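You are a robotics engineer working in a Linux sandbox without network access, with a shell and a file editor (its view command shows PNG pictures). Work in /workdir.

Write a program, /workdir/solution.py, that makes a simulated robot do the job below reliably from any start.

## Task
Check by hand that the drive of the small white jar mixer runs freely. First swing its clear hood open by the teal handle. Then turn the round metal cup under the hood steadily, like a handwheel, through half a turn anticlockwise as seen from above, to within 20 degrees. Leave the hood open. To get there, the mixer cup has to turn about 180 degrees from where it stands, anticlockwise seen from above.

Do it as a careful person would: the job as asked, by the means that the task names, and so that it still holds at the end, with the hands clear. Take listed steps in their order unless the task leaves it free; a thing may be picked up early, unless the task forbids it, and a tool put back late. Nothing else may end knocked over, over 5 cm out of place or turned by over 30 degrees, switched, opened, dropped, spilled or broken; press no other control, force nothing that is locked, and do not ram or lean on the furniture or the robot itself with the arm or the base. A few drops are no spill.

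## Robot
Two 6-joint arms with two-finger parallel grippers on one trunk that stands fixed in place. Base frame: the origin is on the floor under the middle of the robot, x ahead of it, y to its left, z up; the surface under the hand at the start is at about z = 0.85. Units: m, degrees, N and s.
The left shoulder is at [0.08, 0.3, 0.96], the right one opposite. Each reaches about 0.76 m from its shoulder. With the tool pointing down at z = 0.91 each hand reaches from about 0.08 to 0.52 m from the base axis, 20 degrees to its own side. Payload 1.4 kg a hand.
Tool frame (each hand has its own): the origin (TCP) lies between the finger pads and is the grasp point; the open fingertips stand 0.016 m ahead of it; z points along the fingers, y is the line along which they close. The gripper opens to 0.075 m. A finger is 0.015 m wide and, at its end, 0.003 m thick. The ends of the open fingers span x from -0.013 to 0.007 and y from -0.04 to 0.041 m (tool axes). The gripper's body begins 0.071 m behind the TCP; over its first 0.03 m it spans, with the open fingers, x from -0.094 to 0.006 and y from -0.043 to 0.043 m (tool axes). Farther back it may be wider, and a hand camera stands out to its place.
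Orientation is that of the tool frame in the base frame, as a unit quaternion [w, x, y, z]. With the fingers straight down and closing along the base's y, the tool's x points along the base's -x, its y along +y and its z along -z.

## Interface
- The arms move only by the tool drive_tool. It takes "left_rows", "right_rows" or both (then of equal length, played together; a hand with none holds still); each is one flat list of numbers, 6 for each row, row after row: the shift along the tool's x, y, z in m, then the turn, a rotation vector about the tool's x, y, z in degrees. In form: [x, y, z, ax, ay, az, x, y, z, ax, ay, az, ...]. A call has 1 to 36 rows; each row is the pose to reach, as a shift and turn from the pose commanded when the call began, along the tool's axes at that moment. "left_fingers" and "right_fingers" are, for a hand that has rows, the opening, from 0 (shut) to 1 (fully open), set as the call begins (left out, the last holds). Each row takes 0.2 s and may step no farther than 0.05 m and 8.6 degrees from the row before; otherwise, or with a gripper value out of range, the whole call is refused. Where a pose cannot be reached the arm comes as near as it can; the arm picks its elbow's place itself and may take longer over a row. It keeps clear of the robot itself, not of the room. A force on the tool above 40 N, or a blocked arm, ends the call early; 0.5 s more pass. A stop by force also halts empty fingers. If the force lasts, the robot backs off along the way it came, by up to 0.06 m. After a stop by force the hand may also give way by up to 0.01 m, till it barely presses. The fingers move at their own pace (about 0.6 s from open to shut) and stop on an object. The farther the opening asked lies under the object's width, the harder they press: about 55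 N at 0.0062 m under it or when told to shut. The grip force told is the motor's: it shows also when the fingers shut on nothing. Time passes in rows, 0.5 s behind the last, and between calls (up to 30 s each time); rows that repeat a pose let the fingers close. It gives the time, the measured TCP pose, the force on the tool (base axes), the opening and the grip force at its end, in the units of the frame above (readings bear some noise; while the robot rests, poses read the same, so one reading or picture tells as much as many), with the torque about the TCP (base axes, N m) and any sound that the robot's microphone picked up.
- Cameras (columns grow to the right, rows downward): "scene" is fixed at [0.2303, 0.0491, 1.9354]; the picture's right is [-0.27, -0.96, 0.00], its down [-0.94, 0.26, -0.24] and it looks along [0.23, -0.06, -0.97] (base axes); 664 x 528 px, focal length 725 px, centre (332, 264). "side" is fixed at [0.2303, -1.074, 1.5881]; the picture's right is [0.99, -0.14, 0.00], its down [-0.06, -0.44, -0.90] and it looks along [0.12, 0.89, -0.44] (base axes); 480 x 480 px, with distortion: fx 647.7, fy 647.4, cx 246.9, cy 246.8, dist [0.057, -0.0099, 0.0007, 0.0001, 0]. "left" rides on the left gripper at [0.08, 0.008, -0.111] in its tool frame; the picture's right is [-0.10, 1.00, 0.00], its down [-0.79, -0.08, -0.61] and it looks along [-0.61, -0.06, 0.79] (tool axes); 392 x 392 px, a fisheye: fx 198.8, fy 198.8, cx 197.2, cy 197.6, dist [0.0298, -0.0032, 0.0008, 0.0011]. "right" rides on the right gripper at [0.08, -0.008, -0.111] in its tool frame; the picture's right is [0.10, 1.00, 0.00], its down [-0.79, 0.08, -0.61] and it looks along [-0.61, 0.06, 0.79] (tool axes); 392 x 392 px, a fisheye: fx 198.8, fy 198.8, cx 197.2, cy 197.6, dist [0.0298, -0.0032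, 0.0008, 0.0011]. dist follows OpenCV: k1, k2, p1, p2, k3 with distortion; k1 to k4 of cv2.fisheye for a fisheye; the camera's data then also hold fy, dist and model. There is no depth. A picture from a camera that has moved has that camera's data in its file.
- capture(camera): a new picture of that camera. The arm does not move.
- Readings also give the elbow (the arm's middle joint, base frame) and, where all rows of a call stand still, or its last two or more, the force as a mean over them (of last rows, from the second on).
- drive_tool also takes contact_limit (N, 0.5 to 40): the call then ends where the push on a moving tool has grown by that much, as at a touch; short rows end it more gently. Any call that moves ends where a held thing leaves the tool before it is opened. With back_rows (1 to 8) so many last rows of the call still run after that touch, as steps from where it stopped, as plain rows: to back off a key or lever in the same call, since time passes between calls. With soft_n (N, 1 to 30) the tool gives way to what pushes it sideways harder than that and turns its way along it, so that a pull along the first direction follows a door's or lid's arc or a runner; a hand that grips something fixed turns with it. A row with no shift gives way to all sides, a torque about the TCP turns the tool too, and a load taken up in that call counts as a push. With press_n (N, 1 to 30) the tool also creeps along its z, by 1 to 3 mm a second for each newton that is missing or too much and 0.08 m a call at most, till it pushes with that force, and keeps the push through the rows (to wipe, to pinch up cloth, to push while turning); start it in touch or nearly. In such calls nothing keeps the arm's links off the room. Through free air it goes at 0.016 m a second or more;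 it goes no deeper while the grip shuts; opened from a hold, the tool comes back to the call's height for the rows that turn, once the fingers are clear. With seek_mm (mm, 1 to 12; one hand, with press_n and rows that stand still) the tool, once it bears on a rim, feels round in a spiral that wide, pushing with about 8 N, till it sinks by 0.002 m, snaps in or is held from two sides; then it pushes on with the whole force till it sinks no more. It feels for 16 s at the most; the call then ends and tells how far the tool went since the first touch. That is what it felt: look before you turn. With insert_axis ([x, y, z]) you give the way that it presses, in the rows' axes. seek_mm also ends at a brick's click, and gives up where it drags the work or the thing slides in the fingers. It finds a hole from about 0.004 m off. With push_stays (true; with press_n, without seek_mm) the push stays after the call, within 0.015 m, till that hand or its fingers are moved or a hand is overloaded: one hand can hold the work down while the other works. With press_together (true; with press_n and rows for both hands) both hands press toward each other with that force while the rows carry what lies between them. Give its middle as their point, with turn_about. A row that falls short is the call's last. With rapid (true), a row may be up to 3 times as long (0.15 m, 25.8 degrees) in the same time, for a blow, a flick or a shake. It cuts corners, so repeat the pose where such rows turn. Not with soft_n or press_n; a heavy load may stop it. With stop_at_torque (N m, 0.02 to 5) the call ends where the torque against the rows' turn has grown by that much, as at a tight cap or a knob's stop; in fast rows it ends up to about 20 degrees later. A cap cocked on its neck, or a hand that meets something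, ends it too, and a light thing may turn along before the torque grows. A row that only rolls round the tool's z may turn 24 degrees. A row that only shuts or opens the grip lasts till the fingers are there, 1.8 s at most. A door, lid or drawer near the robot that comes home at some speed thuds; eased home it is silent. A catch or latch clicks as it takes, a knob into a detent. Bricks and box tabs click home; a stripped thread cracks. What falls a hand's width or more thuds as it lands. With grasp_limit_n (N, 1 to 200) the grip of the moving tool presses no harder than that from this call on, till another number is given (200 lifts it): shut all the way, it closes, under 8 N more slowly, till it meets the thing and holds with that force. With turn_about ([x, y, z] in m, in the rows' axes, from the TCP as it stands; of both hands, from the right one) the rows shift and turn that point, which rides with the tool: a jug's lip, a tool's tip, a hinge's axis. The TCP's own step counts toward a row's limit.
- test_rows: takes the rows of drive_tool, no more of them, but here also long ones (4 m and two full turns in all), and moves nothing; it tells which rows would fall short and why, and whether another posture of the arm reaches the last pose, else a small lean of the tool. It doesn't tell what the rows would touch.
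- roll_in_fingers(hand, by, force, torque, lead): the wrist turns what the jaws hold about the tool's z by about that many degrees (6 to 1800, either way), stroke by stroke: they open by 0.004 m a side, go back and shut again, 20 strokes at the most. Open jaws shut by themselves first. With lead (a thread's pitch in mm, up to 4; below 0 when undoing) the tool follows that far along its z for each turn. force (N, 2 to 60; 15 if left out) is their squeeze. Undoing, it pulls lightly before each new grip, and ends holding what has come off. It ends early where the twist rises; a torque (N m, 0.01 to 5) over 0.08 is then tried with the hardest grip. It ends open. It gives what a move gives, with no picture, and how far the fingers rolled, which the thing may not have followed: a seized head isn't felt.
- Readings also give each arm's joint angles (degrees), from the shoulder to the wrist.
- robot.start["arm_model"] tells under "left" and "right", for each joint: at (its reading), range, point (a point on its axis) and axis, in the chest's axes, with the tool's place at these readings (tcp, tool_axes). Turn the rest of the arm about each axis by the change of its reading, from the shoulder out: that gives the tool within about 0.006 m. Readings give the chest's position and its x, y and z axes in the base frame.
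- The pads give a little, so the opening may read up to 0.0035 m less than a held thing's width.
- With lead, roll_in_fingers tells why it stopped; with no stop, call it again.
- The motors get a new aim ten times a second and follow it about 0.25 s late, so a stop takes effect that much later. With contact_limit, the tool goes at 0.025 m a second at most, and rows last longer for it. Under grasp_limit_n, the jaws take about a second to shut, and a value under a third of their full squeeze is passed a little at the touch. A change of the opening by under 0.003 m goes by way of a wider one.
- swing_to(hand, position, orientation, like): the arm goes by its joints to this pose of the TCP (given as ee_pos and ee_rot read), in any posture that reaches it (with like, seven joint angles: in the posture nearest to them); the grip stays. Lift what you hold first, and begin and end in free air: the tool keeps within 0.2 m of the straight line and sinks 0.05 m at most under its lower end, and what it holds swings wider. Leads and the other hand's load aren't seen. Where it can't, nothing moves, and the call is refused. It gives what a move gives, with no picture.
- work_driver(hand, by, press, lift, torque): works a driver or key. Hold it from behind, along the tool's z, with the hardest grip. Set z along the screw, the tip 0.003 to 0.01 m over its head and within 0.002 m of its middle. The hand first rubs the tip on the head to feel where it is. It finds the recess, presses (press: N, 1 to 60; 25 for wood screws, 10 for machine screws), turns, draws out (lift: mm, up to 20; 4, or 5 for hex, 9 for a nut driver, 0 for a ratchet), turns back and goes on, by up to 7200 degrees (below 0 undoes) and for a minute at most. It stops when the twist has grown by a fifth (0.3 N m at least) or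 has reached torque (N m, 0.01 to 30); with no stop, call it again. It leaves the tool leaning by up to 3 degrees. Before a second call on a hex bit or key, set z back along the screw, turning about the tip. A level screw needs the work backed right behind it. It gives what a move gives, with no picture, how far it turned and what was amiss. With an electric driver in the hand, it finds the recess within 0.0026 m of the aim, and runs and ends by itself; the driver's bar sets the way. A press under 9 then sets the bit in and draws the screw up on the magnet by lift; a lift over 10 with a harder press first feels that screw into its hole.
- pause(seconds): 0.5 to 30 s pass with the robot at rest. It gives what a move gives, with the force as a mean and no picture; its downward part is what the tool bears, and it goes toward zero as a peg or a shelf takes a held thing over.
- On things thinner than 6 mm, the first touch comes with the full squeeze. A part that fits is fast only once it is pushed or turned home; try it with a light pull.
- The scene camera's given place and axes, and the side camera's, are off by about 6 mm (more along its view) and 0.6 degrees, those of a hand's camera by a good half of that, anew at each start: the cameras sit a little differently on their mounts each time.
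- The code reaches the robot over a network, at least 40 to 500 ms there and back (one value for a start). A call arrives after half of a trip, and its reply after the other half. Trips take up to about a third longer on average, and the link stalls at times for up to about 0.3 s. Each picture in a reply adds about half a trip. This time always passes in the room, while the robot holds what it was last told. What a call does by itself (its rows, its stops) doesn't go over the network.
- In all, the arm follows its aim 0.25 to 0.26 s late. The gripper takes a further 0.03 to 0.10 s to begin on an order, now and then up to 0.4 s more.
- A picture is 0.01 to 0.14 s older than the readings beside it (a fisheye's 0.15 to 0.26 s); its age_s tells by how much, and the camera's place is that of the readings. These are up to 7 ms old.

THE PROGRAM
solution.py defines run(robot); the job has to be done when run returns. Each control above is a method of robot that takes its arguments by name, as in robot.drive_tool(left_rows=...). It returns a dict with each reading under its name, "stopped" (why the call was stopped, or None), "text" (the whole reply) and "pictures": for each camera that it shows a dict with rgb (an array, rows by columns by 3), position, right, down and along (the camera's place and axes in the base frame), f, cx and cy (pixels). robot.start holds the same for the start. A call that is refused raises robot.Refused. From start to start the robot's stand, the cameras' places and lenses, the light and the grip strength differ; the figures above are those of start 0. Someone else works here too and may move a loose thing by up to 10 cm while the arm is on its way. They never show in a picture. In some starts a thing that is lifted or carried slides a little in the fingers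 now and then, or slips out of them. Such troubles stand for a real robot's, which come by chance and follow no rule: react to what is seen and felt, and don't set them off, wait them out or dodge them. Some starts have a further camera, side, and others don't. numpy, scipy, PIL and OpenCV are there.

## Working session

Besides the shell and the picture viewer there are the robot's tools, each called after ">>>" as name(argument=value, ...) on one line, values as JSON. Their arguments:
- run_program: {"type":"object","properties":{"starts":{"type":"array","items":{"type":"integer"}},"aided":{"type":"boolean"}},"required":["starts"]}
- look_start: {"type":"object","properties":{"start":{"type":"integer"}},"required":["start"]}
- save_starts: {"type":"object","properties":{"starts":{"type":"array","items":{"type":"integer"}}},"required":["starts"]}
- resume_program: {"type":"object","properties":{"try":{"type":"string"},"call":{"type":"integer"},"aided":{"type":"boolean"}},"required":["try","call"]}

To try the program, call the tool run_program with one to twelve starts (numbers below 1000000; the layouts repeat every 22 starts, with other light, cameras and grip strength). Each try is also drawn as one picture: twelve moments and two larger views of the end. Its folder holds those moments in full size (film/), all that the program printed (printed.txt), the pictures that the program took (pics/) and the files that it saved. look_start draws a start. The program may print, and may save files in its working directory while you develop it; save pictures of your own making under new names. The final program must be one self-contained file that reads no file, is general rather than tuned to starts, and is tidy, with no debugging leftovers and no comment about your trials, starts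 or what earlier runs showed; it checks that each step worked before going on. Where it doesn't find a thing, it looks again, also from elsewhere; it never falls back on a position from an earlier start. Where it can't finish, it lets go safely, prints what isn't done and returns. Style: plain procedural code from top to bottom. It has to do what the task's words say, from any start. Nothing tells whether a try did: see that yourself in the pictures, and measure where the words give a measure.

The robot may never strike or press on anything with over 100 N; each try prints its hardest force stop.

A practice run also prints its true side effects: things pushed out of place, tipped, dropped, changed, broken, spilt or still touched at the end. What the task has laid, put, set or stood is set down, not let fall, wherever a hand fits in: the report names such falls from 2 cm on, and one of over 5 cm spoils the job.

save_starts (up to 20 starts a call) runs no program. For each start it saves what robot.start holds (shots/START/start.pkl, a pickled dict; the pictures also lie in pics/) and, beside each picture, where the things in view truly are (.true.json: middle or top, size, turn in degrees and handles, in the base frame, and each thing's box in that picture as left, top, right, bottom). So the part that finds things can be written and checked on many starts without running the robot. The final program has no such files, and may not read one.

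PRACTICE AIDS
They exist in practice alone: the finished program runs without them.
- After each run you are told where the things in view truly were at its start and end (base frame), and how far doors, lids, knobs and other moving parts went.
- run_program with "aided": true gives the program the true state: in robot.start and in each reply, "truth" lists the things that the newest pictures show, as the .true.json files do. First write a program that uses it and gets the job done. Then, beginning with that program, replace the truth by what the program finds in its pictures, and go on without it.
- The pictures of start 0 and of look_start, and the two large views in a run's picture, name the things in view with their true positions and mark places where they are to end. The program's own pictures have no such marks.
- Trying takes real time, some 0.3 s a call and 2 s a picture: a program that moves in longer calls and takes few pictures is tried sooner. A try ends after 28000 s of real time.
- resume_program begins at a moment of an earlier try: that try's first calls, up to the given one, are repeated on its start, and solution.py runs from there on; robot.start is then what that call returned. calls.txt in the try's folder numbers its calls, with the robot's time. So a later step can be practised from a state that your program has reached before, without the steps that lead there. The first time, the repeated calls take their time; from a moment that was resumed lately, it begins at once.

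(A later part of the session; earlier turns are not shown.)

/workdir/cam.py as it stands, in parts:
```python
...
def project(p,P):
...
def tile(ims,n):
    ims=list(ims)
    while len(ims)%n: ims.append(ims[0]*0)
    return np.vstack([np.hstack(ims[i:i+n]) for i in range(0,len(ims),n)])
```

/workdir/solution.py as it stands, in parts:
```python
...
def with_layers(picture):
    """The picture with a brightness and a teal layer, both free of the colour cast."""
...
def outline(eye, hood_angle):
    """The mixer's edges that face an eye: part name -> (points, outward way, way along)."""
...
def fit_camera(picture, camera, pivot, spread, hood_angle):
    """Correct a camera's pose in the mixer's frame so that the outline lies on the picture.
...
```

```bash
cd /workdir; cat part_vision.py; echo ------------; cat part_motion.py
```

```text
"""Open the jar mixer's hood by its handle, then turn its cup half a turn anticlockwise.

A pose is a pair (position, rotation matrix). The mixer's frame has its origin on the bench
under the cup, x from the front panel to the hinge, y to the left and z up.
"""
import pickle  # DEBUG
import cv2
import numpy as np
from scipy.ndimage import map_coordinates
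from scipy.optimize import least_squares
from scipy.spatial.transform import Rotation

BENCH_Z = 0.85

# The mixer's shape, in its own frame (m, degrees).
BODY_HALF_WIDTH, BODY_BACK, BODY_TOP, BODY_ROUNDING = 0.085, 0.100, 0.0745, 0.0095
PANEL_X, PANEL_HALF_WIDTH, PANEL_LOW, PANEL_HIGH = -0.1097, 0.0753, 0.011, 0.0666
DISC_RADIUS = 0.060
CUP_RADIUS = 0.0237
HINGE = np.array([0.082, 0.0, 0.105])
HANDLE = np.array([-0.089, 0.0, 0.135])
HANDLE_HALF_WIDTH, HANDLE_BEND, HANDLE_LEG, HANDLE_RADIUS = 0.025, 0.0125, 0.020, 0.0044
HOOD_TRAVEL = 80.0

# The hand, in the tool frame.
CAMERA_MOUNT = np.array([0.0806, 0.0074, -0.111])
FULL_OPENING = 0.075
FINGERS_DOWN = np.diag([-1.0, 1.0, -1.0])
SIDE = {"left": 1, "right": -1}
FINGERTIP = np.array([0.006, 0.039, 0.015])
MOST_LAG = np.array([0.015, 0.015, 0.015, 4, 4, 4])

# The grips.
BAR_IN_TOOL = np.array([-0.004, 0.0, 0.004])
HANDLE_OPENING = 0.028
CUP_GRIP = np.array([-0.004, 0.0, 0.097])
CUP_HOVER = np.array([-0.052, 0.0, 0.140])
CUP_DIP = 33.0
CUP_OPENING = 0.068
LOG = []  # DEBUG
np.set_printoptions(precision=4, suppress=True, linewidth=200)  # DEBUG


# ---------------------------------------------------------------- geometry

def unit(v):
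    return v / np.linalg.norm(v, axis=-1, keepdims=True)


def turn(vector):
    """Rotation matrix of a rotation vector in degrees."""
    return Rotation.from_rotvec(vector, degrees=True).as_matrix()


def turn_vector(matrix):
    return Rotation.from_matrix(matrix).as_rotvec(degrees=True)


def about_y(angle):
    return turn([0, angle, 0])


def about_z(angle):
    return turn([0, 0, angle])


def wrapped(angle):
    return (angle + 180) % 360 - 180


def compose(a, b):
    return a[0] + a[1] @ b[0], a[1] @ b[1]


def inverse(pose):
    return -pose[1].T @ pose[0], pose[1].T


def difference(a, b):
    """The shift (m) and turn (degrees) that take pose b to pose a, in their common frame."""
    return np.r_[a[0] - b[0], turn_vector(a[1] @ b[1].T)]


def displaced(pose, change):
    return pose[0] + change[:3], turn(change[3:]) @ pose[1]


def on_hood(points, angle):
    """Where points of the shut hood lie when it is open by that angle."""
    return (points - HINGE) @ about_y(angle).T + HINGE


def outward(angles):
    a = np.radians(angles)
    return np.stack([np.cos(a), np.sin(a), np.zeros_like(a)], -1)


# ---------------------------------------------------------------- pictures

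def camera_pose(picture):
    axes = np.array([picture["right"], picture["down"], picture["along"]], float).T
    return np.array(picture["position"], float), Rotation.from_matrix(axes).as_matrix()


def pixels(picture, q):
    """Column and row of points given in the camera's axes."""
    if picture.get("model") == "fisheye":
        r = np.hypot(q[..., 0], q[..., 1]) + 1e-12
        a = np.arctan2(r, q[..., 2])
        k = picture["dist"]
        scale = a * (1 + k[0] * a**2 + k[1] * a**4 + k[2] * a**6 + k[3] * a**8) / r
        x, y = q[..., 0] * scale, q[..., 1] * scale
    else:
        depth = np.maximum(q[..., 2], 1e-3)
        x, y = q[..., 0] / depth, q[..., 1] / depth
        if picture.get("dist") is not None:
            k1, k2, p1, p2, k3 = picture["dist"]
            r2 = np.minimum(x * x + y * y, 2.0)
            gain = 1 + k1 * r2 + k2 * r2**2 + k3 * r2**3
            x, y = (x * gain + 2 * p1 * x * y + p2 * (r2 + 2 * x * x),
                    y * gain + 2 * p2 * x * y + p1 * (r2 + 2 * y * y))
    return np.stack([picture["f"] * x + picture["cx"],
                     picture.get("fy", picture["f"]) * y + picture["cy"]], -1)


def project(picture, camera, points):
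    return pixels(picture, (points - camera[0]) @ camera[1])


def sample(image, at):
    return map_coordinates(image, [at[..., 1], at[..., 0]], order=1)


def with_layers(picture):
    """The picture with a brightness and a teal layer, both free of the colour cast."""
    rgb = cv2.GaussianBlur(np.asarray(picture["rgb"], np.float32), (0, 0), 0.6)
    level = rgb.mean(2)
    plain = (level > np.percentile(level, 50)) & (rgb.max(2) < 245)
    cast = np.median(rgb[plain] / level[plain, None], 0) if plain.sum() > 100 else np.ones(3)
    red, green, blue = (rgb / cast).transpose(2, 0, 1)
    teal = 3 * (np.minimum(green, blue) - red) / (red + green + blue + 30)
    return dict(picture, bright=level / 255, teal=teal)


# ---------------------------------------------------------------- the mixer's outline

def handle_line(angle):
    """Points along the middle of the handle's tube, and its direction there."""
    straight = HANDLE_HALF_WIDTH - HANDLE_BEND
    bend = np.radians([22, 45, 68])
    x = np.r_[0, 0, 0, HANDLE_BEND * (1 - np.cos(bend)), np.linspace(HANDLE_BEND, HANDLE_LEG, 3)]
    y = np.r_[np.linspace(0.2, 1, 3) * straight, straight + HANDLE_BEND * np.sin(bend),
              [HANDLE_HALF_WIDTH] * 3]
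    heading = np.r_[0, 0, 0, bend, [np.pi / 2] * 3]
    points = np.vstack([np.c_[x, s * y, 0 * x] for s in (1, -1)]) + HANDLE
    along = np.vstack([np.c_[np.sin(heading), s * np.cos(heading), 0 * x] for s in (1, -1)])
    return on_hood(points, angle), along @ about_y(angle).T


def outline(eye, hood_angle):
    """The mixer's edges that face an eye: part name -> (points, outward way, way along)."""
    parts = {}
    out = outward(np.arange(0, 360, 6.0))
    rim = out * DISC_RADIUS + [0, 0, BODY_TOP]
    sight = rim[:, None] + unit(eye - rim)[:, None] * np.linspace(0, 0.1, 30)[:, None]
    behind_cup = ((np.hypot(sight[..., 0], sight[..., 1]) < CUP_RADIUS + 0.003)
                  & (sight[..., 2] < 0.11)).any(1)
    keep = ~behind_cup & (unit(eye - rim)[:, 2] > 0.08)
    parts["disc"] = rim[keep], out[keep], np.cross(out[keep], [0, 0, 1])

    x, w = PANEL_X, PANEL_HALF_WIDTH
    edges = [([x, -0.07, PANEL_HIGH], [x, 0.07, PANEL_HIGH], [0, 0, 1], 24),
             ([x, w, 0.016], [x, w, 0.060], [0, 1, 0], 10),
             ([x, -w, 0.016], [x, -w, 0.060], [0, -1, 0], 10)]
    points = np.vstack([np.linspace(a, b, n) for a, b, _, n in edges])
    out = np.vstack([np.tile(way, (n, 1)) for _, _, way, n in edges]).astype(float)
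    keep = unit(eye - points)[:, 0] < -0.35
    parts["panel"] = points[keep], out[keep], np.cross(out[keep], [1, 0, 0])

    r = BODY_ROUNDING
    x, w, z = BODY_BACK - r, BODY_HALF_WIDTH - r, BODY_TOP - r
    edges = [([-0.09, w, z], [x - 0.01, w, z], [0, 1, 0], 16),
             ([-0.09, -w, z], [x - 0.01, -w, z], [0, -1, 0], 16)]
    points = np.vstack([np.linspace(a, b, n) for a, b, _, n in edges])
    face = np.vstack([np.tile(way, (n, 1)) for _, _, way, n in edges])
    along = np.cross(face, [0.0, 0, 1])
    out = unit(np.cross(along, points - eye))
    out *= np.sign((out * (face + [0, 0, 1])).sum(1))[:, None]
    keep = (unit(eye - points) * face).sum(1) < -0.02
    parts["body"] = (points + r * out)[keep], out[keep], along[keep]

    bearing = np.degrees(np.arctan2(eye[1], eye[0]))
    spread = np.degrees(np.arccos(CUP_RADIUS / max(np.hypot(eye[0], eye[1]), CUP_RADIUS)))
    out = np.repeat(outward(bearing + np.array([spread, -spread])), 5, 0)
    up = np.tile([0.0, 0, 1], (10, 1))
    heights = np.tile(np.linspace(0.080, 0.098, 5), 2)[:, None]
    parts["cup"] = out * CUP_RADIUS + up * heights, out, up

    if hood_angle is not None:
        points, along = handle_line(hood_angle)
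        out = unit(np.cross(along, points - eye))
        out, along = np.vstack([out, -out]), np.vstack([along, along])
        parts["handle"] = np.vstack([points, points]) + HANDLE_RADIUS * out, out, along
    return parts


# Per part: the layer in which its edge shows, and whether that rises or falls outward.
EDGE_LOOK = {"disc": ("bright", 1), "panel": ("bright", 1), "body": ("bright", -1),
             "cup": ("teal", 1), "handle": ("teal", -1)}


def match_edges(picture, camera, hood_angle, reach):
    """For the outline's points, the best edge within reach pixels across the outline."""
    steps = np.arange(-reach, reach + 0.01, 0.25)
    height, width = picture["teal"].shape
    found = {}
    for name, (points, out, along) in outline(camera[0], hood_angle).items():
        at = project(picture, camera, points)
        keep = ((at > 6) & (at < [width - 7, height - 7])).all(1)
        points, out, along, at = points[keep], out[keep], along[keep], at[keep]
        normal = unit(project(picture, camera, points + 1e-4 * along) - at)[:, ::-1] * [-1, 1]
        outside = project(picture, camera, points + 1e-4 * out) - at
        normal *= np.sign((normal * outside).sum(1))[:, None]
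        line = at[:, None] + steps[:, None] * normal[:, None]
        layer, sign = EDGE_LOOK[name]
        step = normal[:, None]
        strength = sign * (sample(picture[layer], line + step) - sample(picture[layer], line - step))
        if name in ("disc", "panel"):
            inner, outer = (sample(picture["teal"], line + s * step) for s in (-2.5, 2.5))
            strength *= inner > 0.04 + 0.7 * np.maximum(outer, 0)
        best = strength.argmax(1)
        index = np.arange(len(points))
        clear = (strength[index, best] > 0.06) & (best > 0) & (best < len(steps) - 1)
        found[name] = points[clear], line[index, best][clear], normal[clear]
    return found


def edge_misses(picture, camera, points, edges, normals):
    return ((project(picture, camera, points) - edges) * normals).sum(1)


def moved_camera(camera, pivot, change):
    """The camera after a turn about the pivot and a shift; change may hold many rows."""
    rotation = turn(change[..., 3:])
    return pivot + change[..., :3] + rotation @ (camera[0] - pivot), rotation @ camera[1]


def teal_contrast(picture, cameras, hood_angle, blur):
    """For many camera poses, how much tealer the picture is inside the outline than outside."""
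    teal = cv2.GaussianBlur(np.clip(picture["teal"], 0, 0.35), (0, 0), blur)
    eye = np.median(cameras[0], 0)
    parts = outline(eye, hood_angle)
    score = 0
    for name in ("disc", "panel", "handle"):
        if name in parts and len(parts[name][0]):
            points, out, _ = parts[name]
            for depth, sign in ((-0.0045, 1), (0.006, -1)):
                q = ((points + depth * out) - cameras[0][:, None]) @ cameras[1]
                score = score + sign * sample(teal, pixels(picture, q)).sum(1)
    return score


def fit_camera(picture, camera, pivot, spread, hood_angle):
    """Correct a camera's pose in the mixer's frame so that the outline lies on the picture.

    spread is the doubt in the given pose: a shift (m) and a turn (degrees) about the pivot.
    Returns the pose and, for each part, how many outline points lie on an edge.
    """
    spread = np.array(spread, float)
    random = np.random.default_rng(0)
    change, cover = np.zeros(6), np.diag(spread**2)
    for blur in (4, 3, 3, 2, 2, 1.5, 1.5, 1):
        trials = random.multivariate_normal(change, cover, 1500)
        score = teal_contrast(picture, moved_camera(camera, pivot, trials), hood_angle, blur)
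        best = trials[np.argsort(score - 0.1 * ((trials / spread)**2).sum(1))[-40:]]
        change, cover = best.mean(0), 1.5 * np.cov(best.T) + np.diag((0.03 * spread)**2)

    for reach in (5, 4, 3, 2, 2):
        found = match_edges(picture, moved_camera(camera, pivot, change), hood_angle, reach)
        edges = [np.vstack(column) for column in zip(*found.values())]
        for _ in range(5):
            miss = edge_misses(picture, moved_camera(camera, pivot, change), *edges)
            slope = np.array([edge_misses(picture, moved_camera(camera, pivot, change + nudge), *edges)
                              - miss for nudge in np.diag(1e-3 * spread)]).T / 1e-3
            weighted = slope.T / (1 + (4 * miss / reach)**2)
            change = change - spread * np.linalg.solve(weighted @ slope + np.eye(6),
                                                       weighted @ miss + change / spread)
    camera = moved_camera(camera, pivot, change)
    found = match_edges(picture, camera, hood_angle, 3)
    return camera, {name: int((abs(edge_misses(picture, camera, *edges)) < 1).sum())
                    for name, edges in found.items()}


def hood_angle_in(picture, camera):
    """The hood's angle, from where its handle shows; None if it does not."""
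    angles = np.arange(-4, HOOD_TRAVEL + 8, 0.5)
    scores = []
    for angle in angles:
        points, along = handle_line(angle)
        out = 1.9 * HANDLE_RADIUS * unit(np.cross(along, points - camera[0]))
        middle, one, other = (sample(picture["teal"], project(picture, camera, points + s * out))
                              for s in (0, 1, -1))
        scores.append(np.mean(middle - (one + other) / 2))
    best = int(np.argmax(scores))
    return float(angles[best]) if scores[best] > 0.1 else None


def find_mixer(picture):
    """The mixer's pose in the base frame and its hood's angle from a fixed camera, or None."""
    camera = camera_pose(picture)
    teal = cv2.GaussianBlur(np.clip(picture["teal"], 0, 0.35), (0, 0), 1.5)
    places = np.mgrid[0.2:0.85:0.005, -0.6:0.6:0.005].reshape(2, -1).T
    places = np.c_[places, np.full(len(places), BENCH_Z)]

    def teal_at(points):
        return sample(teal, project(picture, camera, places[:, None] + points)).mean(-1)

    ring = DISC_RADIUS * outward(np.arange(0, 360, 15.0))
    disc = teal_at(0.85 * ring + [0, 0, BODY_TOP]) - teal_at(1.15 * ring + [0, 0, BODY_TOP])
    likely = np.argsort(disc)[-1000:]
    places, disc = places[likely], disc[likely]
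    hinge_block = HINGE + np.linspace([0.002, -0.028, -0.006], [0.002, 0.028, -0.006], 9)
    yaws = np.arange(-90, 91, 3.0)
    score = np.array([3 * disc + teal_at(hinge_block @ about_z(yaw).T)
                      + teal_at(handle_line(0)[0] @ about_z(yaw).T) for yaw in yaws])
    for _ in range(4):
        row, column = np.unravel_index(score.argmax(), score.shape)
        score[:, np.linalg.norm(places - places[column], axis=1) < 0.04] = -1
        guess = compose(inverse((places[column], about_z(yaws[row]))), camera)
        seen, support = fit_camera(picture, guess, np.zeros(3), [0.006, 0.006, 1e-4, 0.02, 0.02, 5],
                                   hood_angle_in(picture, guess))
        if support["disc"] >= 20 and sum(support.values()) >= 40:
            position, rotation = compose(camera, inverse(seen))
            return (position, about_z(turn_vector(rotation)[2])), hood_angle_in(picture, seen)
    return None
------------


def fingertip_in(picture, near):
    """The pixel of the dark finger's end that lies near that pixel."""
    zoom = 4
    corner = np.round(near).astype(int) - 18
    patch = picture["bright"][corner[1]:corner[1] + 44, corner[0]:corner[0] + 36]
    patch = cv2.resize(patch, None, fx=zoom, fy=zoom)
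    finger, ground = np.percentile(patch[-8 * zoom:], 10), np.median(patch[:8 * zoom])
    _, labels = cv2.connectedComponents((patch < 0.6 * finger + 0.4 * ground).astype(np.uint8))
    rows, columns = np.nonzero(labels == np.bincount(labels[-1], minlength=2)[1:].argmax() + 1)
    if ground < 1.6 * finger or not len(rows) or rows.min() == 0:
        return None
    end = np.array([columns[rows < rows.min() + 2 * zoom].mean(), rows.min()])
    return corner + (end + 0.5) / zoom - 0.5


def camera_mount(picture, tool, hand):
    """The hand camera's pose in the tool frame, set by where the open fingertips show."""
    mount = CAMERA_MOUNT * [1, SIDE[hand], 1], tool[1].T @ camera_pose(picture)[1]
    tips = np.array([FINGERTIP * [1, -1, 1], FINGERTIP])
    seen = [fingertip_in(picture, near) for near in project(picture, mount, tips)]
    if any(tip is None for tip in seen):
        return None

    def misses(shift):
        miss = project(picture, (mount[0] + shift, mount[1]), tips) - seen
        return np.r_[miss.ravel() / 0.5, shift / 0.005]

    fit = least_squares(misses, np.zeros(3), x_scale=0.005)
    return (mount[0] + fit.x, mount[1]) if fit.cost < 15 else None


def mark_profile(picture, camera):
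    bearing = np.degrees(np.arctan2(camera[0][1], camera[0][0]))
    angles = bearing + np.arange(-78, 78.1, 1)
    points = CUP_RADIUS * outward(angles)[:, None] + np.linspace([0, 0, 0.083], [0, 0, 0.099], 9)
    return angles, np.median(sample(picture["bright"], project(picture, camera, points)), 1)


# ---------------------------------------------------------------- moving

class Trouble(Exception):
    """A step that did not work."""


def read_pose(reply, hand):
    w, x, y, z = reply[hand + "_ee_rot"]
    return np.array(reply[hand + "_ee_pos"]), Rotation.from_quat([x, y, z, w]).as_matrix()


def new_arm(robot, hand):
    """What is known of one arm.

    command is the pose last commanded, lag how far that lies beyond the pose read, and error
    how far the pose read lies from the true one.
    """
    pose = read_pose(robot.start, hand)
    mount = camera_mount(with_layers(robot.start["pictures"][hand]), pose, hand)
    return {"hand": hand, "pose": pose, "command": pose, "mount": mount,
            "lag": np.zeros(6), "error": np.zeros(6), "opening": robot.start[hand + "_opening"]}


def drive(robot, arm, commands, opening=None, **limits):
    """Command these poses (base frame), one each 0.2 s."""
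    hand = arm["hand"]
    if opening is not None:
        limits[hand + "_fingers"] = opening / FULL_OPENING
    for first in range(0, len(commands), 36):
        part = commands[first:first + 36]
        steps = [compose(inverse(arm["command"]), pose) for pose in part]
        rows = [float(v) for shift, rotation in steps for v in (*shift, *turn_vector(rotation))]
        reply = robot.drive_tool(**{hand + "_rows": rows}, **limits)
        arm["pose"], arm["opening"] = read_pose(reply, hand), reply[hand + "_opening"]
        short = [key for key in reply if key.startswith(hand + " hand out of reach")]
        print("   t %.1f n %d lag" % (reply["t"], len(part)), (difference(part[-1], arm["pose"]) * [1e3, 1e3, 1e3, 1, 1, 1]).round(1), "F", reply[hand + "_force"], "op", arm["opening"], reply[hand + "_grasp_force"], np.array(reply[hand + "_joint angles"]).round(), {k: v for k, v in reply.items() if "sound" in k})  # DEBUG
        if reply["stopped"] or short:
            arm["command"] = displaced(arm["pose"], arm["lag"])
            raise Trouble(f"the {hand} arm stopped: {reply['stopped'] or reply[short[0]]}")
        arm["command"] = part[-1]


def glide(robot, arm, command, speed, opening=None):
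    """Go straight to a commanded pose at about that speed (m/s)."""
    change = difference(command, arm["command"])
    count = int(max(np.linalg.norm(change[:3]) / (0.2 * speed),
                    np.linalg.norm(change[3:]) / min(8, 60 * speed))) + 1
    poses = [displaced(arm["command"], change * (k + 1) / count) for k in range(count)]
    drive(robot, arm, poses + poses[-1:], opening)


def reading_for(arm, mixer, pose):
    """What the arm reads when the tool is truly at this pose of the mixer's frame."""
    return displaced(compose(mixer, pose), arm["error"])


def go_to(robot, arm, mixer, pose, speed=0.1, opening=None, within=None):
    """Go to a pose of the mixer's frame; with within (m), make up for the joints' softness."""
    reading = reading_for(arm, mixer, pose)
    glide(robot, arm, displaced(reading, arm["lag"]), speed, opening)
    for _ in range(6 if within else 0):
        miss = difference(reading, arm["pose"])
        if np.linalg.norm(miss[:3]) < within and np.linalg.norm(miss[3:]) < 1:
            break
        if np.linalg.norm(miss[:3]) > 0.02:
            raise Trouble(f"the {arm['hand']} arm is held up")
        arm["lag"] = np.clip(arm["lag"] + 0.8 * miss, -MOST_LAG, MOST_LAG)
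        glide(robot, arm, displaced(reading, arm["lag"]), speed)


def set_fingers(robot, arm, opening, **limits):
    drive(robot, arm, [arm["command"]] * 6, opening, **limits)


def look(robot, arm, mixer, hood_angle):
    """Find the tool's true pose from its camera, and so the error of the arm's readings.

    Returns the picture, and the camera's and the tool's pose in the mixer's frame.
    """
    hand = arm["hand"]
    picture = with_layers(robot.capture(camera=hand)["pictures"][hand])
    tool = compose(inverse(mixer), displaced(arm["pose"], -arm["error"]))
    spread = [0.008] * 3 + [2] * 3 if arm["error"].any() else [0.016] * 3 + [4] * 3
    camera, support = fit_camera(picture, compose(tool, arm["mount"]), tool[0], spread, hood_angle)
    LOG.append(dict(picture={k: v for k, v in picture.items() if k not in ("bright", "teal")}, guess=compose(tool, arm["mount"]), pivot=tool[0], spread=spread, hood=hood_angle, camera=camera, support=support, hand=hand, mount=arm["mount"], read=arm["pose"], mixer=mixer))  # DEBUG
    if support["disc"] < 15 or support["panel"] < 10:
        print(support)  # DEBUG
        raise Trouble(f"the {hand} camera does not show the mixer where it was")
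    tool = compose(camera, inverse(arm["mount"]))
    arm["error"] = difference(arm["pose"], compose(mixer, tool))
    print("look", len(LOG) - 1, support, "err", (arm["error"] * [1e3, 1e3, 1e3, 1, 1, 1]).round(1), "tool", (tool[0] * 1e3).round(1))  # DEBUG
    return picture, camera, tool


# ---------------------------------------------------------------- the job

def pointing(bearing, dip):
    """The tool's axes with the fingers closing level, pointing that way and that far down."""
    return about_z(bearing) @ about_y(dip - 90) @ FINGERS_DOWN


def backed_off(pose, distance):
    return pose[0] - distance * pose[1][:, 2], pose[1]


def handle_pose(hand, angle):
    """The tool pinching the handle's bar from above and below, the hood open by that angle."""
    side = SIDE[hand]
    axes = about_y(22) @ pointing(-15 * side, 0) @ about_z(-90 * side)
    return on_hood(HANDLE, angle) - axes @ BAR_IN_TOOL, axes


def cup_pose(bearing):
    """The tool with its pads on the cup's sides."""
    return about_z(bearing) @ CUP_GRIP, pointing(bearing, CUP_DIP)


def hover_pose(bearing):
    """The tool before and above the cup, clear of it and of the open hood."""
    return about_z(bearing) @ CUP_HOVER, pointing(bearing, CUP_DIP)


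def aside_pose(hand):
    """A pose in the base frame that leaves the mixer in view."""
    return np.array([0.38, 0.27 * SIDE[hand], BENCH_Z + 0.17]), pointing(-15 * SIDE[hand], 55)


def open_hood(robot, arm, mixer, angle):
    hand = arm["hand"]
    grip = handle_pose(hand, angle)
    go_to(robot, arm, mixer, backed_off(grip, 0.08))
    look(robot, arm, mixer, angle)
    go_to(robot, arm, mixer, backed_off(grip, 0.035), 0.05, within=0.003)
    look(robot, arm, mixer, angle)
    go_to(robot, arm, mixer, backed_off(grip, 0.02), 0.05, HANDLE_OPENING, within=0.002)
    go_to(robot, arm, mixer, grip, 0.025, within=0.002)
    look(robot, arm, mixer, angle)
    set_fingers(robot, arm, 0, grasp_limit_n=12)
    robot.capture(camera=hand)  # DEBUG
    if not 0.003 < arm["opening"] < 0.015:
        raise Trouble("the fingers missed the handle")
    for angles in np.array_split(np.arange(angle + 2, HOOD_TRAVEL + 0.1, 2), 4):
        drive(robot, arm, [displaced(reading_for(arm, mixer, handle_pose(hand, a)), arm["lag"]) for a in angles])
        robot.capture(camera=hand)  # DEBUG
    set_fingers(robot, arm, HANDLE_OPENING)
    robot.capture(camera=hand)  # DEBUG
    go_to(robot, arm, mixer, backed_off(handle_pose(hand, HOOD_TRAVEL), 0.04), 0.03)
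    go_to(robot, arm, mixer, backed_off(handle_pose(hand, HOOD_TRAVEL), 0.12))
    glide(robot, arm, aside_pose(hand), 0.12, FULL_OPENING)


def turn_stroke(robot, arm, mixer, first, last):
    go_to(robot, arm, mixer, hover_pose(last), 0.08, within=0.003)
    look(robot, arm, mixer, None)
    last_error = arm["error"]
    go_to(robot, arm, mixer, hover_pose(first), 0.08, within=0.003)
    look(robot, arm, mixer, None)
    first_error = arm["error"]
    go_to(robot, arm, mixer, backed_off(cup_pose(first), 0.02), 0.04, CUP_OPENING, within=0.002)
    go_to(robot, arm, mixer, cup_pose(first), 0.025, within=0.002)
    robot.capture(camera=arm["hand"])  # DEBUG
    set_fingers(robot, arm, 0, grasp_limit_n=30)
    robot.capture(camera=arm["hand"])  # DEBUG
    before = arm["pose"]
    commands = []
    for share in np.linspace(0, 1, 21)[1:]:
        arm["error"] = first_error + share * (last_error - first_error)
        commands.append(displaced(reading_for(arm, mixer, cup_pose(first + share * (last - first))), arm["lag"]))
    drive(robot, arm, commands + commands[-1:])
    print("turned", difference(arm["pose"], before)[3:], last_error[5] - first_error[5])  # DEBUG
    robot.capture(camera=arm["hand"])  # DEBUG
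    robot.capture(camera="side")  # DEBUG
    set_fingers(robot, arm, CUP_OPENING)
    go_to(robot, arm, mixer, backed_off(cup_pose(last), 0.02), 0.04)


def run(robot):
    mixer, angle = find_mixer(with_layers(robot.start["pictures"]["scene"]))
    arm = new_arm(robot, "left" if mixer[0][1] > -0.01 else "right")
    print(mixer, angle, arm["mount"])
    try:
        glide(robot, arm, displaced(arm["command"], np.r_[0, 0, 0.07, 0, 0, 0]), 0.12)
        glide(robot, arm, aside_pose(arm["hand"]), 0.12)
        open_hood(robot, arm, mixer, 0)
        print(find_mixer(with_layers(robot.capture(camera="scene")["pictures"]["scene"])))
        go_to(robot, arm, mixer, backed_off(hover_pose(0), 0.04))
        look(robot, arm, mixer, None)
        mid = -11 * SIDE[arm["hand"]]
        for _ in range(3):
            turn_stroke(robot, arm, mixer, mid - 30, mid + 30)
        go_to(robot, arm, mixer, hover_pose(mid + 30), 0.08)
        go_to(robot, arm, mixer, hover_pose(mid - 30), 0.08)
        look(robot, arm, mixer, None)
        go_to(robot, arm, mixer, backed_off(hover_pose(mid - 30), 0.05), 0.08)
        glide(robot, arm, aside_pose(arm["hand"]), 0.12, FULL_OPENING)
    except Trouble as trouble:
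        print(trouble)
    pickle.dump(LOG, open("log.pkl", "wb"))  # DEBUG
```

```bash
cd /workdir; ls; ls runs/004_start2 runs/004_start2/pics; cat runs/004_start2/printed.txt; cat runs/004_start2/calls.txt; cat cam.py; cat t5.py
```

```text
ba.pkl
ba.py
cam.py
kin.py
ov.py
ov2.py
part_motion.py
part_vision.py
pics
runs
shots
solution.py
start0
t1.py
t10.py
t11.py
t12.py
t13.py
t14.py
t15.py
t2.py
t3.py
t4.py
t5.py
t6.py
t7.py
t8.py
t9.py
v
runs/004_start2:
calls.txt
film
film.png
log.pkl
pics
printed.txt
solution.py

runs/004_start2/pics:
000_left.json
000_left.png
000_right.json
000_right.png
000_scene.json
000_scene.png
000_side.json
000_side.png
005_left.json
005_left.png
008_left.json
008_left.png
012_left.json
012_left.png
015_left.json
015_left.png
017_left.json
017_left.png
020_left.json
020_left.png
022_left.json
022_left.png
025_left.json
025_left.png
027_left.json
027_left.png
033_scene.json
033_scene.png
035_left.json
035_left.png
040_left.json
040_left.png
045_left.json
045_left.png
(array([ 0.5363, -0.0065,  0.85  ]), array([[ 0.9999,  0.0171,  0.    ],
       [-0.0171,  0.9999, -0.    ],
       [-0.    ,  0.    ,  1.    ]])) 0.0 (array([ 0.0775,  0.007 , -0.1088]), array([[-0.0977, -0.7878, -0.6081],
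       [ 0.9952, -0.0764, -0.0609],
       [ 0.0015, -0.6112,  0.7915]]))
   t 2.4 n 4 lag [ 1.6 -0.5  6.2 -0.  -1.  -0. ] F [-1.3, -0.2, -1.2] op 0.075 0.0 [-0. 25.  0. 80. 77. 90. -0.] {}
   t 4.6 n 7 lag [-1.  -2.8 -0.7 -0.1 -0.3 -0.7] F [3.0, 1.9, 2.5] op 0.075 0.1 [  3. -10.   0. 109.  48.  84. -10.] {}
   t 9.0 n 18 lag [ 0.5 -0.5 -2.2 -0.3  0.1  0.1] F [-0.4, 1.0, 1.9] op 0.075 0.1 [ 48. -11.   0. 142. -16. 119. 108.] {}
look 0 {'disc': 47, 'panel': 31, 'body': 31, 'cup': 7, 'handle': 22} err [ 30.3   9.3 -17.9   4.2   2.6  -0.3] tool [-195.8    8.6  185.9]
   t 12.6 n 9 lag [ 4.2 -1.8  2.2 -0.1 -0.3 -0.4] F [-3.1, 1.9, 0.9] op 0.075 0.0 [ 40.   5.   0. 133. -20. 112. 103.] {}
   t 13.8 n 2 lag [ 3.5 -0.6  0.5  0.1 -0.4 -0.5] F [-5.5, 3.7, -0.9] op 0.075 0.1 [ 40.   6.   0. 132. -20. 111. 103.] {}
look 1 {'disc': 49, 'panel': 27, 'body': 28, 'cup': 6, 'handle': 21} err [ 30.2  12.5 -18.2   3.6   3.1  -0.1] tool [-124.9    2.1  151. ]
   t 16.1 n 3 lag [ 4.3 -1.3  2.3 -0.4 -0.5 -0.1] F [-3.8, 2.9, 0.4] op 0.0283 0.0 [ 38.   8.   0. 130. -21. 110. 103.] {}
   t 17.9 n 5 lag [ 3.7 -1.   2.  -0.1 -0.6 -0. ] F [-4.2, 1.8, 0.7] op 0.0283 0.1 [ 37.  13.   0. 126. -22. 108. 102.] {}
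look 2 {'disc': 38, 'panel': 37, 'body': 20, 'cup': 5, 'handle': 14} err [ 29.4  12.5 -18.5   3.4   2.9   0.1] tool [-93.1  -3.3 136.9]
   t 22.1 n 6 lag [ 2.5 -0.4  1.1  0.2 -0.4 -0.1] F [-3.2, 1.3, 0.1] op 0.0101 9.8 [ 37.  13.   0. 126. -22. 108. 103.] {}
   t 25.4 n 10 lag [ 8.  -1.2 16.4 -0.8 -3.  -0.3] F [-10.1, 4.5, -2.0] op 0.0103 9.7 [ 36.  11.   0. 116.  -7. 107. 103.] {}
   t 28.6 n 10 lag [ 5.5 -2.1  8.8 -0.5 -1.7 -0.6] F [-7.1, 3.2, -2.7] op 0.0101 8.8 [ 32.  14.   0. 100.   3. 105. 101.] {}
   t 31.8 n 10 lag [ 3.7 -2.6  5.  -0.3 -1.3 -0.8] F [-8.1, 3.8, -4.6] op 0.0103 10.2 [ 29.  24.   0.  80.  13. 102.  99.] {}
   t 35.0 n 10 lag [ 4.3 -2.9  2.9 -0.7 -1.  -0.7] F [-13.1, 5.1, -5.6] op 0.0101 9.1 [26. 38.  0. 55. 23. 99. 97.] {}
   t 37.6 n 6 lag [ 2.8 -1.  -0.2 -0.1 -0.6 -0.1] F [-3.5, 1.0, -0.9] op 0.0281 0.0 [25. 38.  0. 54. 23. 98. 97.] {}
   t 40.4 n 8 lag [-3.3 -1.   6.8 -0.2 -0.7  0.1] F [5.2, -2.5, 1.9] op 0.0281 0.0 [26. 30.  0. 66. 20. 98. 97.] {}
   t 42.4 n 6 lag [-4.2  1.   0.9  0.2  0.3  0.2] F [5.3, -0.8, 1.5] op 0.0281 0.0 [ 28.  13.   0.  83.  19. 100.  98.] {}
   t 46.3 n 15 lag [-2.6  2.4 -1.4  0.5  0.4  0.2] F [2.4, -0.7, 2.1] op 0.0749 0.0 [  3. -11.   0. 109.  47.  83.  -9.] {}
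((array([ 0.5365, -0.0049,  0.85  ]), array([[ 0.9998, -0.0203,  0.    ],
       [ 0.0203,  0.9998,  0.    ],
       [ 0.    ,  0.    ,  1.    ]])), 79.0)
   t 51.5 n 16 lag [ 2.1 -4.3 -0.2 -0.3 -0.4  0.4] F [-2.8, 4.7, -1.5] op 0.0749 0.0 [ 43.  24.   0.  85.  27. 124.  25.] {}
look 3 {'disc': 48, 'panel': 41, 'body': 30, 'cup': 6} err [ 24.4  18.7 -10.3   3.4   3.8  -0.2] tool [-79.1  -3.2 155.5]
   t 54.0 n 5 lag [ 0.3 -1.9 -4.2  0.3  0.1  0.2] F [0.1, 0.3, 0.1] op 0.0749 0.1 [ 44.  44.   0.  52.  52. 137.  46.] {}
   t 55.2 n 2 lag [-1.1 -1.2 -6.   0.5  0.3  0.2] F [-1.0, 1.7, 1.0] op 0.0749 0.1 [ 45.  44.   0.  53.  52. 138.  46.] {}
   t 56.4 n 2 lag [-0.9 -1.2 -4.   0.6  0.3  0.2] F [1.2, -2.2, 1.4] op 0.0749 0.1 [ 45.  44.   0.  54.  52. 138.  46.] {}
look 4 {'disc': 47, 'panel': 36, 'body': 30, 'cup': 3} err [23.7 21.4 -6.4  3.1  4.2 -0.4] tool [-48.2 -19.8 134.7]
   t 60.8 n 14 lag [ 1.1  1.3  7.7 -0.3 -0.7 -0.1] F [-0.8, -0.4, -1.4] op 0.0749 0.2 [ 26.  23.   0.  91.  17.  77. -10.] {}
   t 62.0 n 2 lag [ 1.4  0.7  9.8 -0.5 -1.1 -0.1] F [-2.0, 1.1, -3.3] op 0.0749 0.0 [ 25.  22.   0.  90.  18.  76. -10.] {}
   t 63.1 n 2 lag [ 1.4  0.6  9.4 -0.5 -1.2 -0.1] F [0.1, 0.7, -2.6] op 0.0749 0.1 [ 25.  22.   0.  90.  18.  76. -10.] {}
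{'disc': 48, 'panel': 0, 'body': 11, 'cup': 7}
the left camera does not show the mixer where it was
1 2.4 s drive_tool
2 4.6 s drive_tool
3 9.0 s drive_tool
4 9.3 s capture
5 12.6 s drive_tool
6 13.8 s drive_tool
7 14.0 s capture
8 16.1 s drive_tool
9 17.9 s drive_tool
10 18.2 s capture
11 22.1 s drive_tool
12 22.5 s capture
13 25.4 s drive_tool
14 25.7 s capture
15 28.6 s drive_tool
16 28.9 s capture
17 31.8 s drive_tool
18 32.1 s capture
19 35.0 s drive_tool
20 35.3 s capture
21 37.6 s drive_tool
22 37.9 s capture
23 40.4 s drive_tool
24 42.4 s drive_tool
25 46.3 s drive_tool
26 46.6 s capture
27 51.5 s drive_tool
28 51.8 s capture
29 54.0 s drive_tool
30 55.2 s drive_tool
31 56.4 s drive_tool
32 56.7 s capture
33 60.8 s drive_tool
34 62.0 s drive_tool
35 63.1 s drive_tool
36 63.4 s capture
import numpy as np,cv2,pickle,json
np.set_printoptions(precision=4,suppress=True,linewidth=200)
def project(p,P):
    R=np.array([p['right'],p['down'],p['along']],float)
    q=(np.asarray(P,float)-np.asarray(p['position']))@R.T
    m=p.get('model');fy=p.get('fy',p['f'])
    if m=='fisheye':
        r=np.hypot(q[...,0],q[...,1])+1e-12;th=np.arctan2(r,q[...,2]);k=p['dist']
        d=th*(1+k[0]*th**2+k[1]*th**4+k[2]*th**6+k[3]*th**8)
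        x,y=q[...,0]/r*d,q[...,1]/r*d
    else:
        x,y=q[...,0]/q[...,2],q[...,1]/q[...,2]
        if m=='radial':
            k1,k2,p1,p2,k3=p['dist'];r2=x*x+y*y;g=1+k1*r2+k2*r2**2+k3*r2**3
            x,y=x*g+2*p1*x*y+p2*(r2+2*x*x),y*g+p1*(r2+2*y*y)+2*p2*x*y
    return np.stack([p['f']*x+p['cx'],fy*y+p['cy']],-1)
def start(i): return pickle.load(open(f'shots/{i}/start.pkl','rb'))
def truth(i):
    d={}
    for c in ('side','left','right','scene'):
        try: d.update({x['name']:x for x in json.load(open(f'shots/{i}/pics/000_{c}.true.json'))['things']})
        except FileNotFoundError: pass
    return d
def tile(ims,n):
    ims=list(ims)
    while len(ims)%n: ims.append(ims[0]*0)
    return np.vstack([np.hstack(ims[i:i+n]) for i in range(0,len(ims),n)])
from cam import *
import glob,sys
fs=sorted(glob.glob(sys.argv[1]+'/pics/*_'+sys.argv[2]+'.png'))
print(fs)
ims=[cv2.resize(cv2.imread(f),None,fx=float(sys.argv[3]),fy=float(sys.argv[3]),interpolation=cv2.INTER_CUBIC) for f in fs]
cv2.imwrite('v/s_'+sys.argv[2]+'.png',tile(ims,int(sys.argv[4])))
```

```bash
cd /workdir; cat > show.py <<'E'
import sys,pickle,importlib
import numpy as np,cv2
import solution as S
from cam import tile
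log=pickle.load(open(sys.argv[1]+'/log.pkl','rb'))
idx=[int(a) for a in sys.argv[2].split(',')]
Z=float(sys.argv[3]) if len(sys.argv)>3 else 2
ims=[]
for i in idx:
    L=log[i];p=S.with_layers(L['picture'])
    cam,sup=S.fit_camera(p,L['guess'],L['pivot'],L['spread'],L['hood'])
    print(i,sup)
    im=cv2.resize(np.ascontiguousarray(p['rgb'][...,::-1]),None,fx=Z,fy=Z,interpolation=cv2.INTER_CUBIC)
    if len(sys.argv)<=4:
      for n,(pts,_,_) in S.outline(cam[0],L['hood']).items():
        for u in S.project(p,cam,pts): cv2.circle(im,tuple(np.round((u+.5)*Z-.5).astype(int).tolist()),1,(0,0,255),-1)
    ims.append(im)
cv2.imwrite('v/show.png',tile(ims,min(len(ims),2)))
E
python show.py runs/004_start2 4,5 2.4
```

```text
4 {'disc': 47, 'panel': 36, 'body': 30, 'cup': 3}
5 {'disc': 48, 'panel': 0, 'body': 11, 'cup': 7}
```

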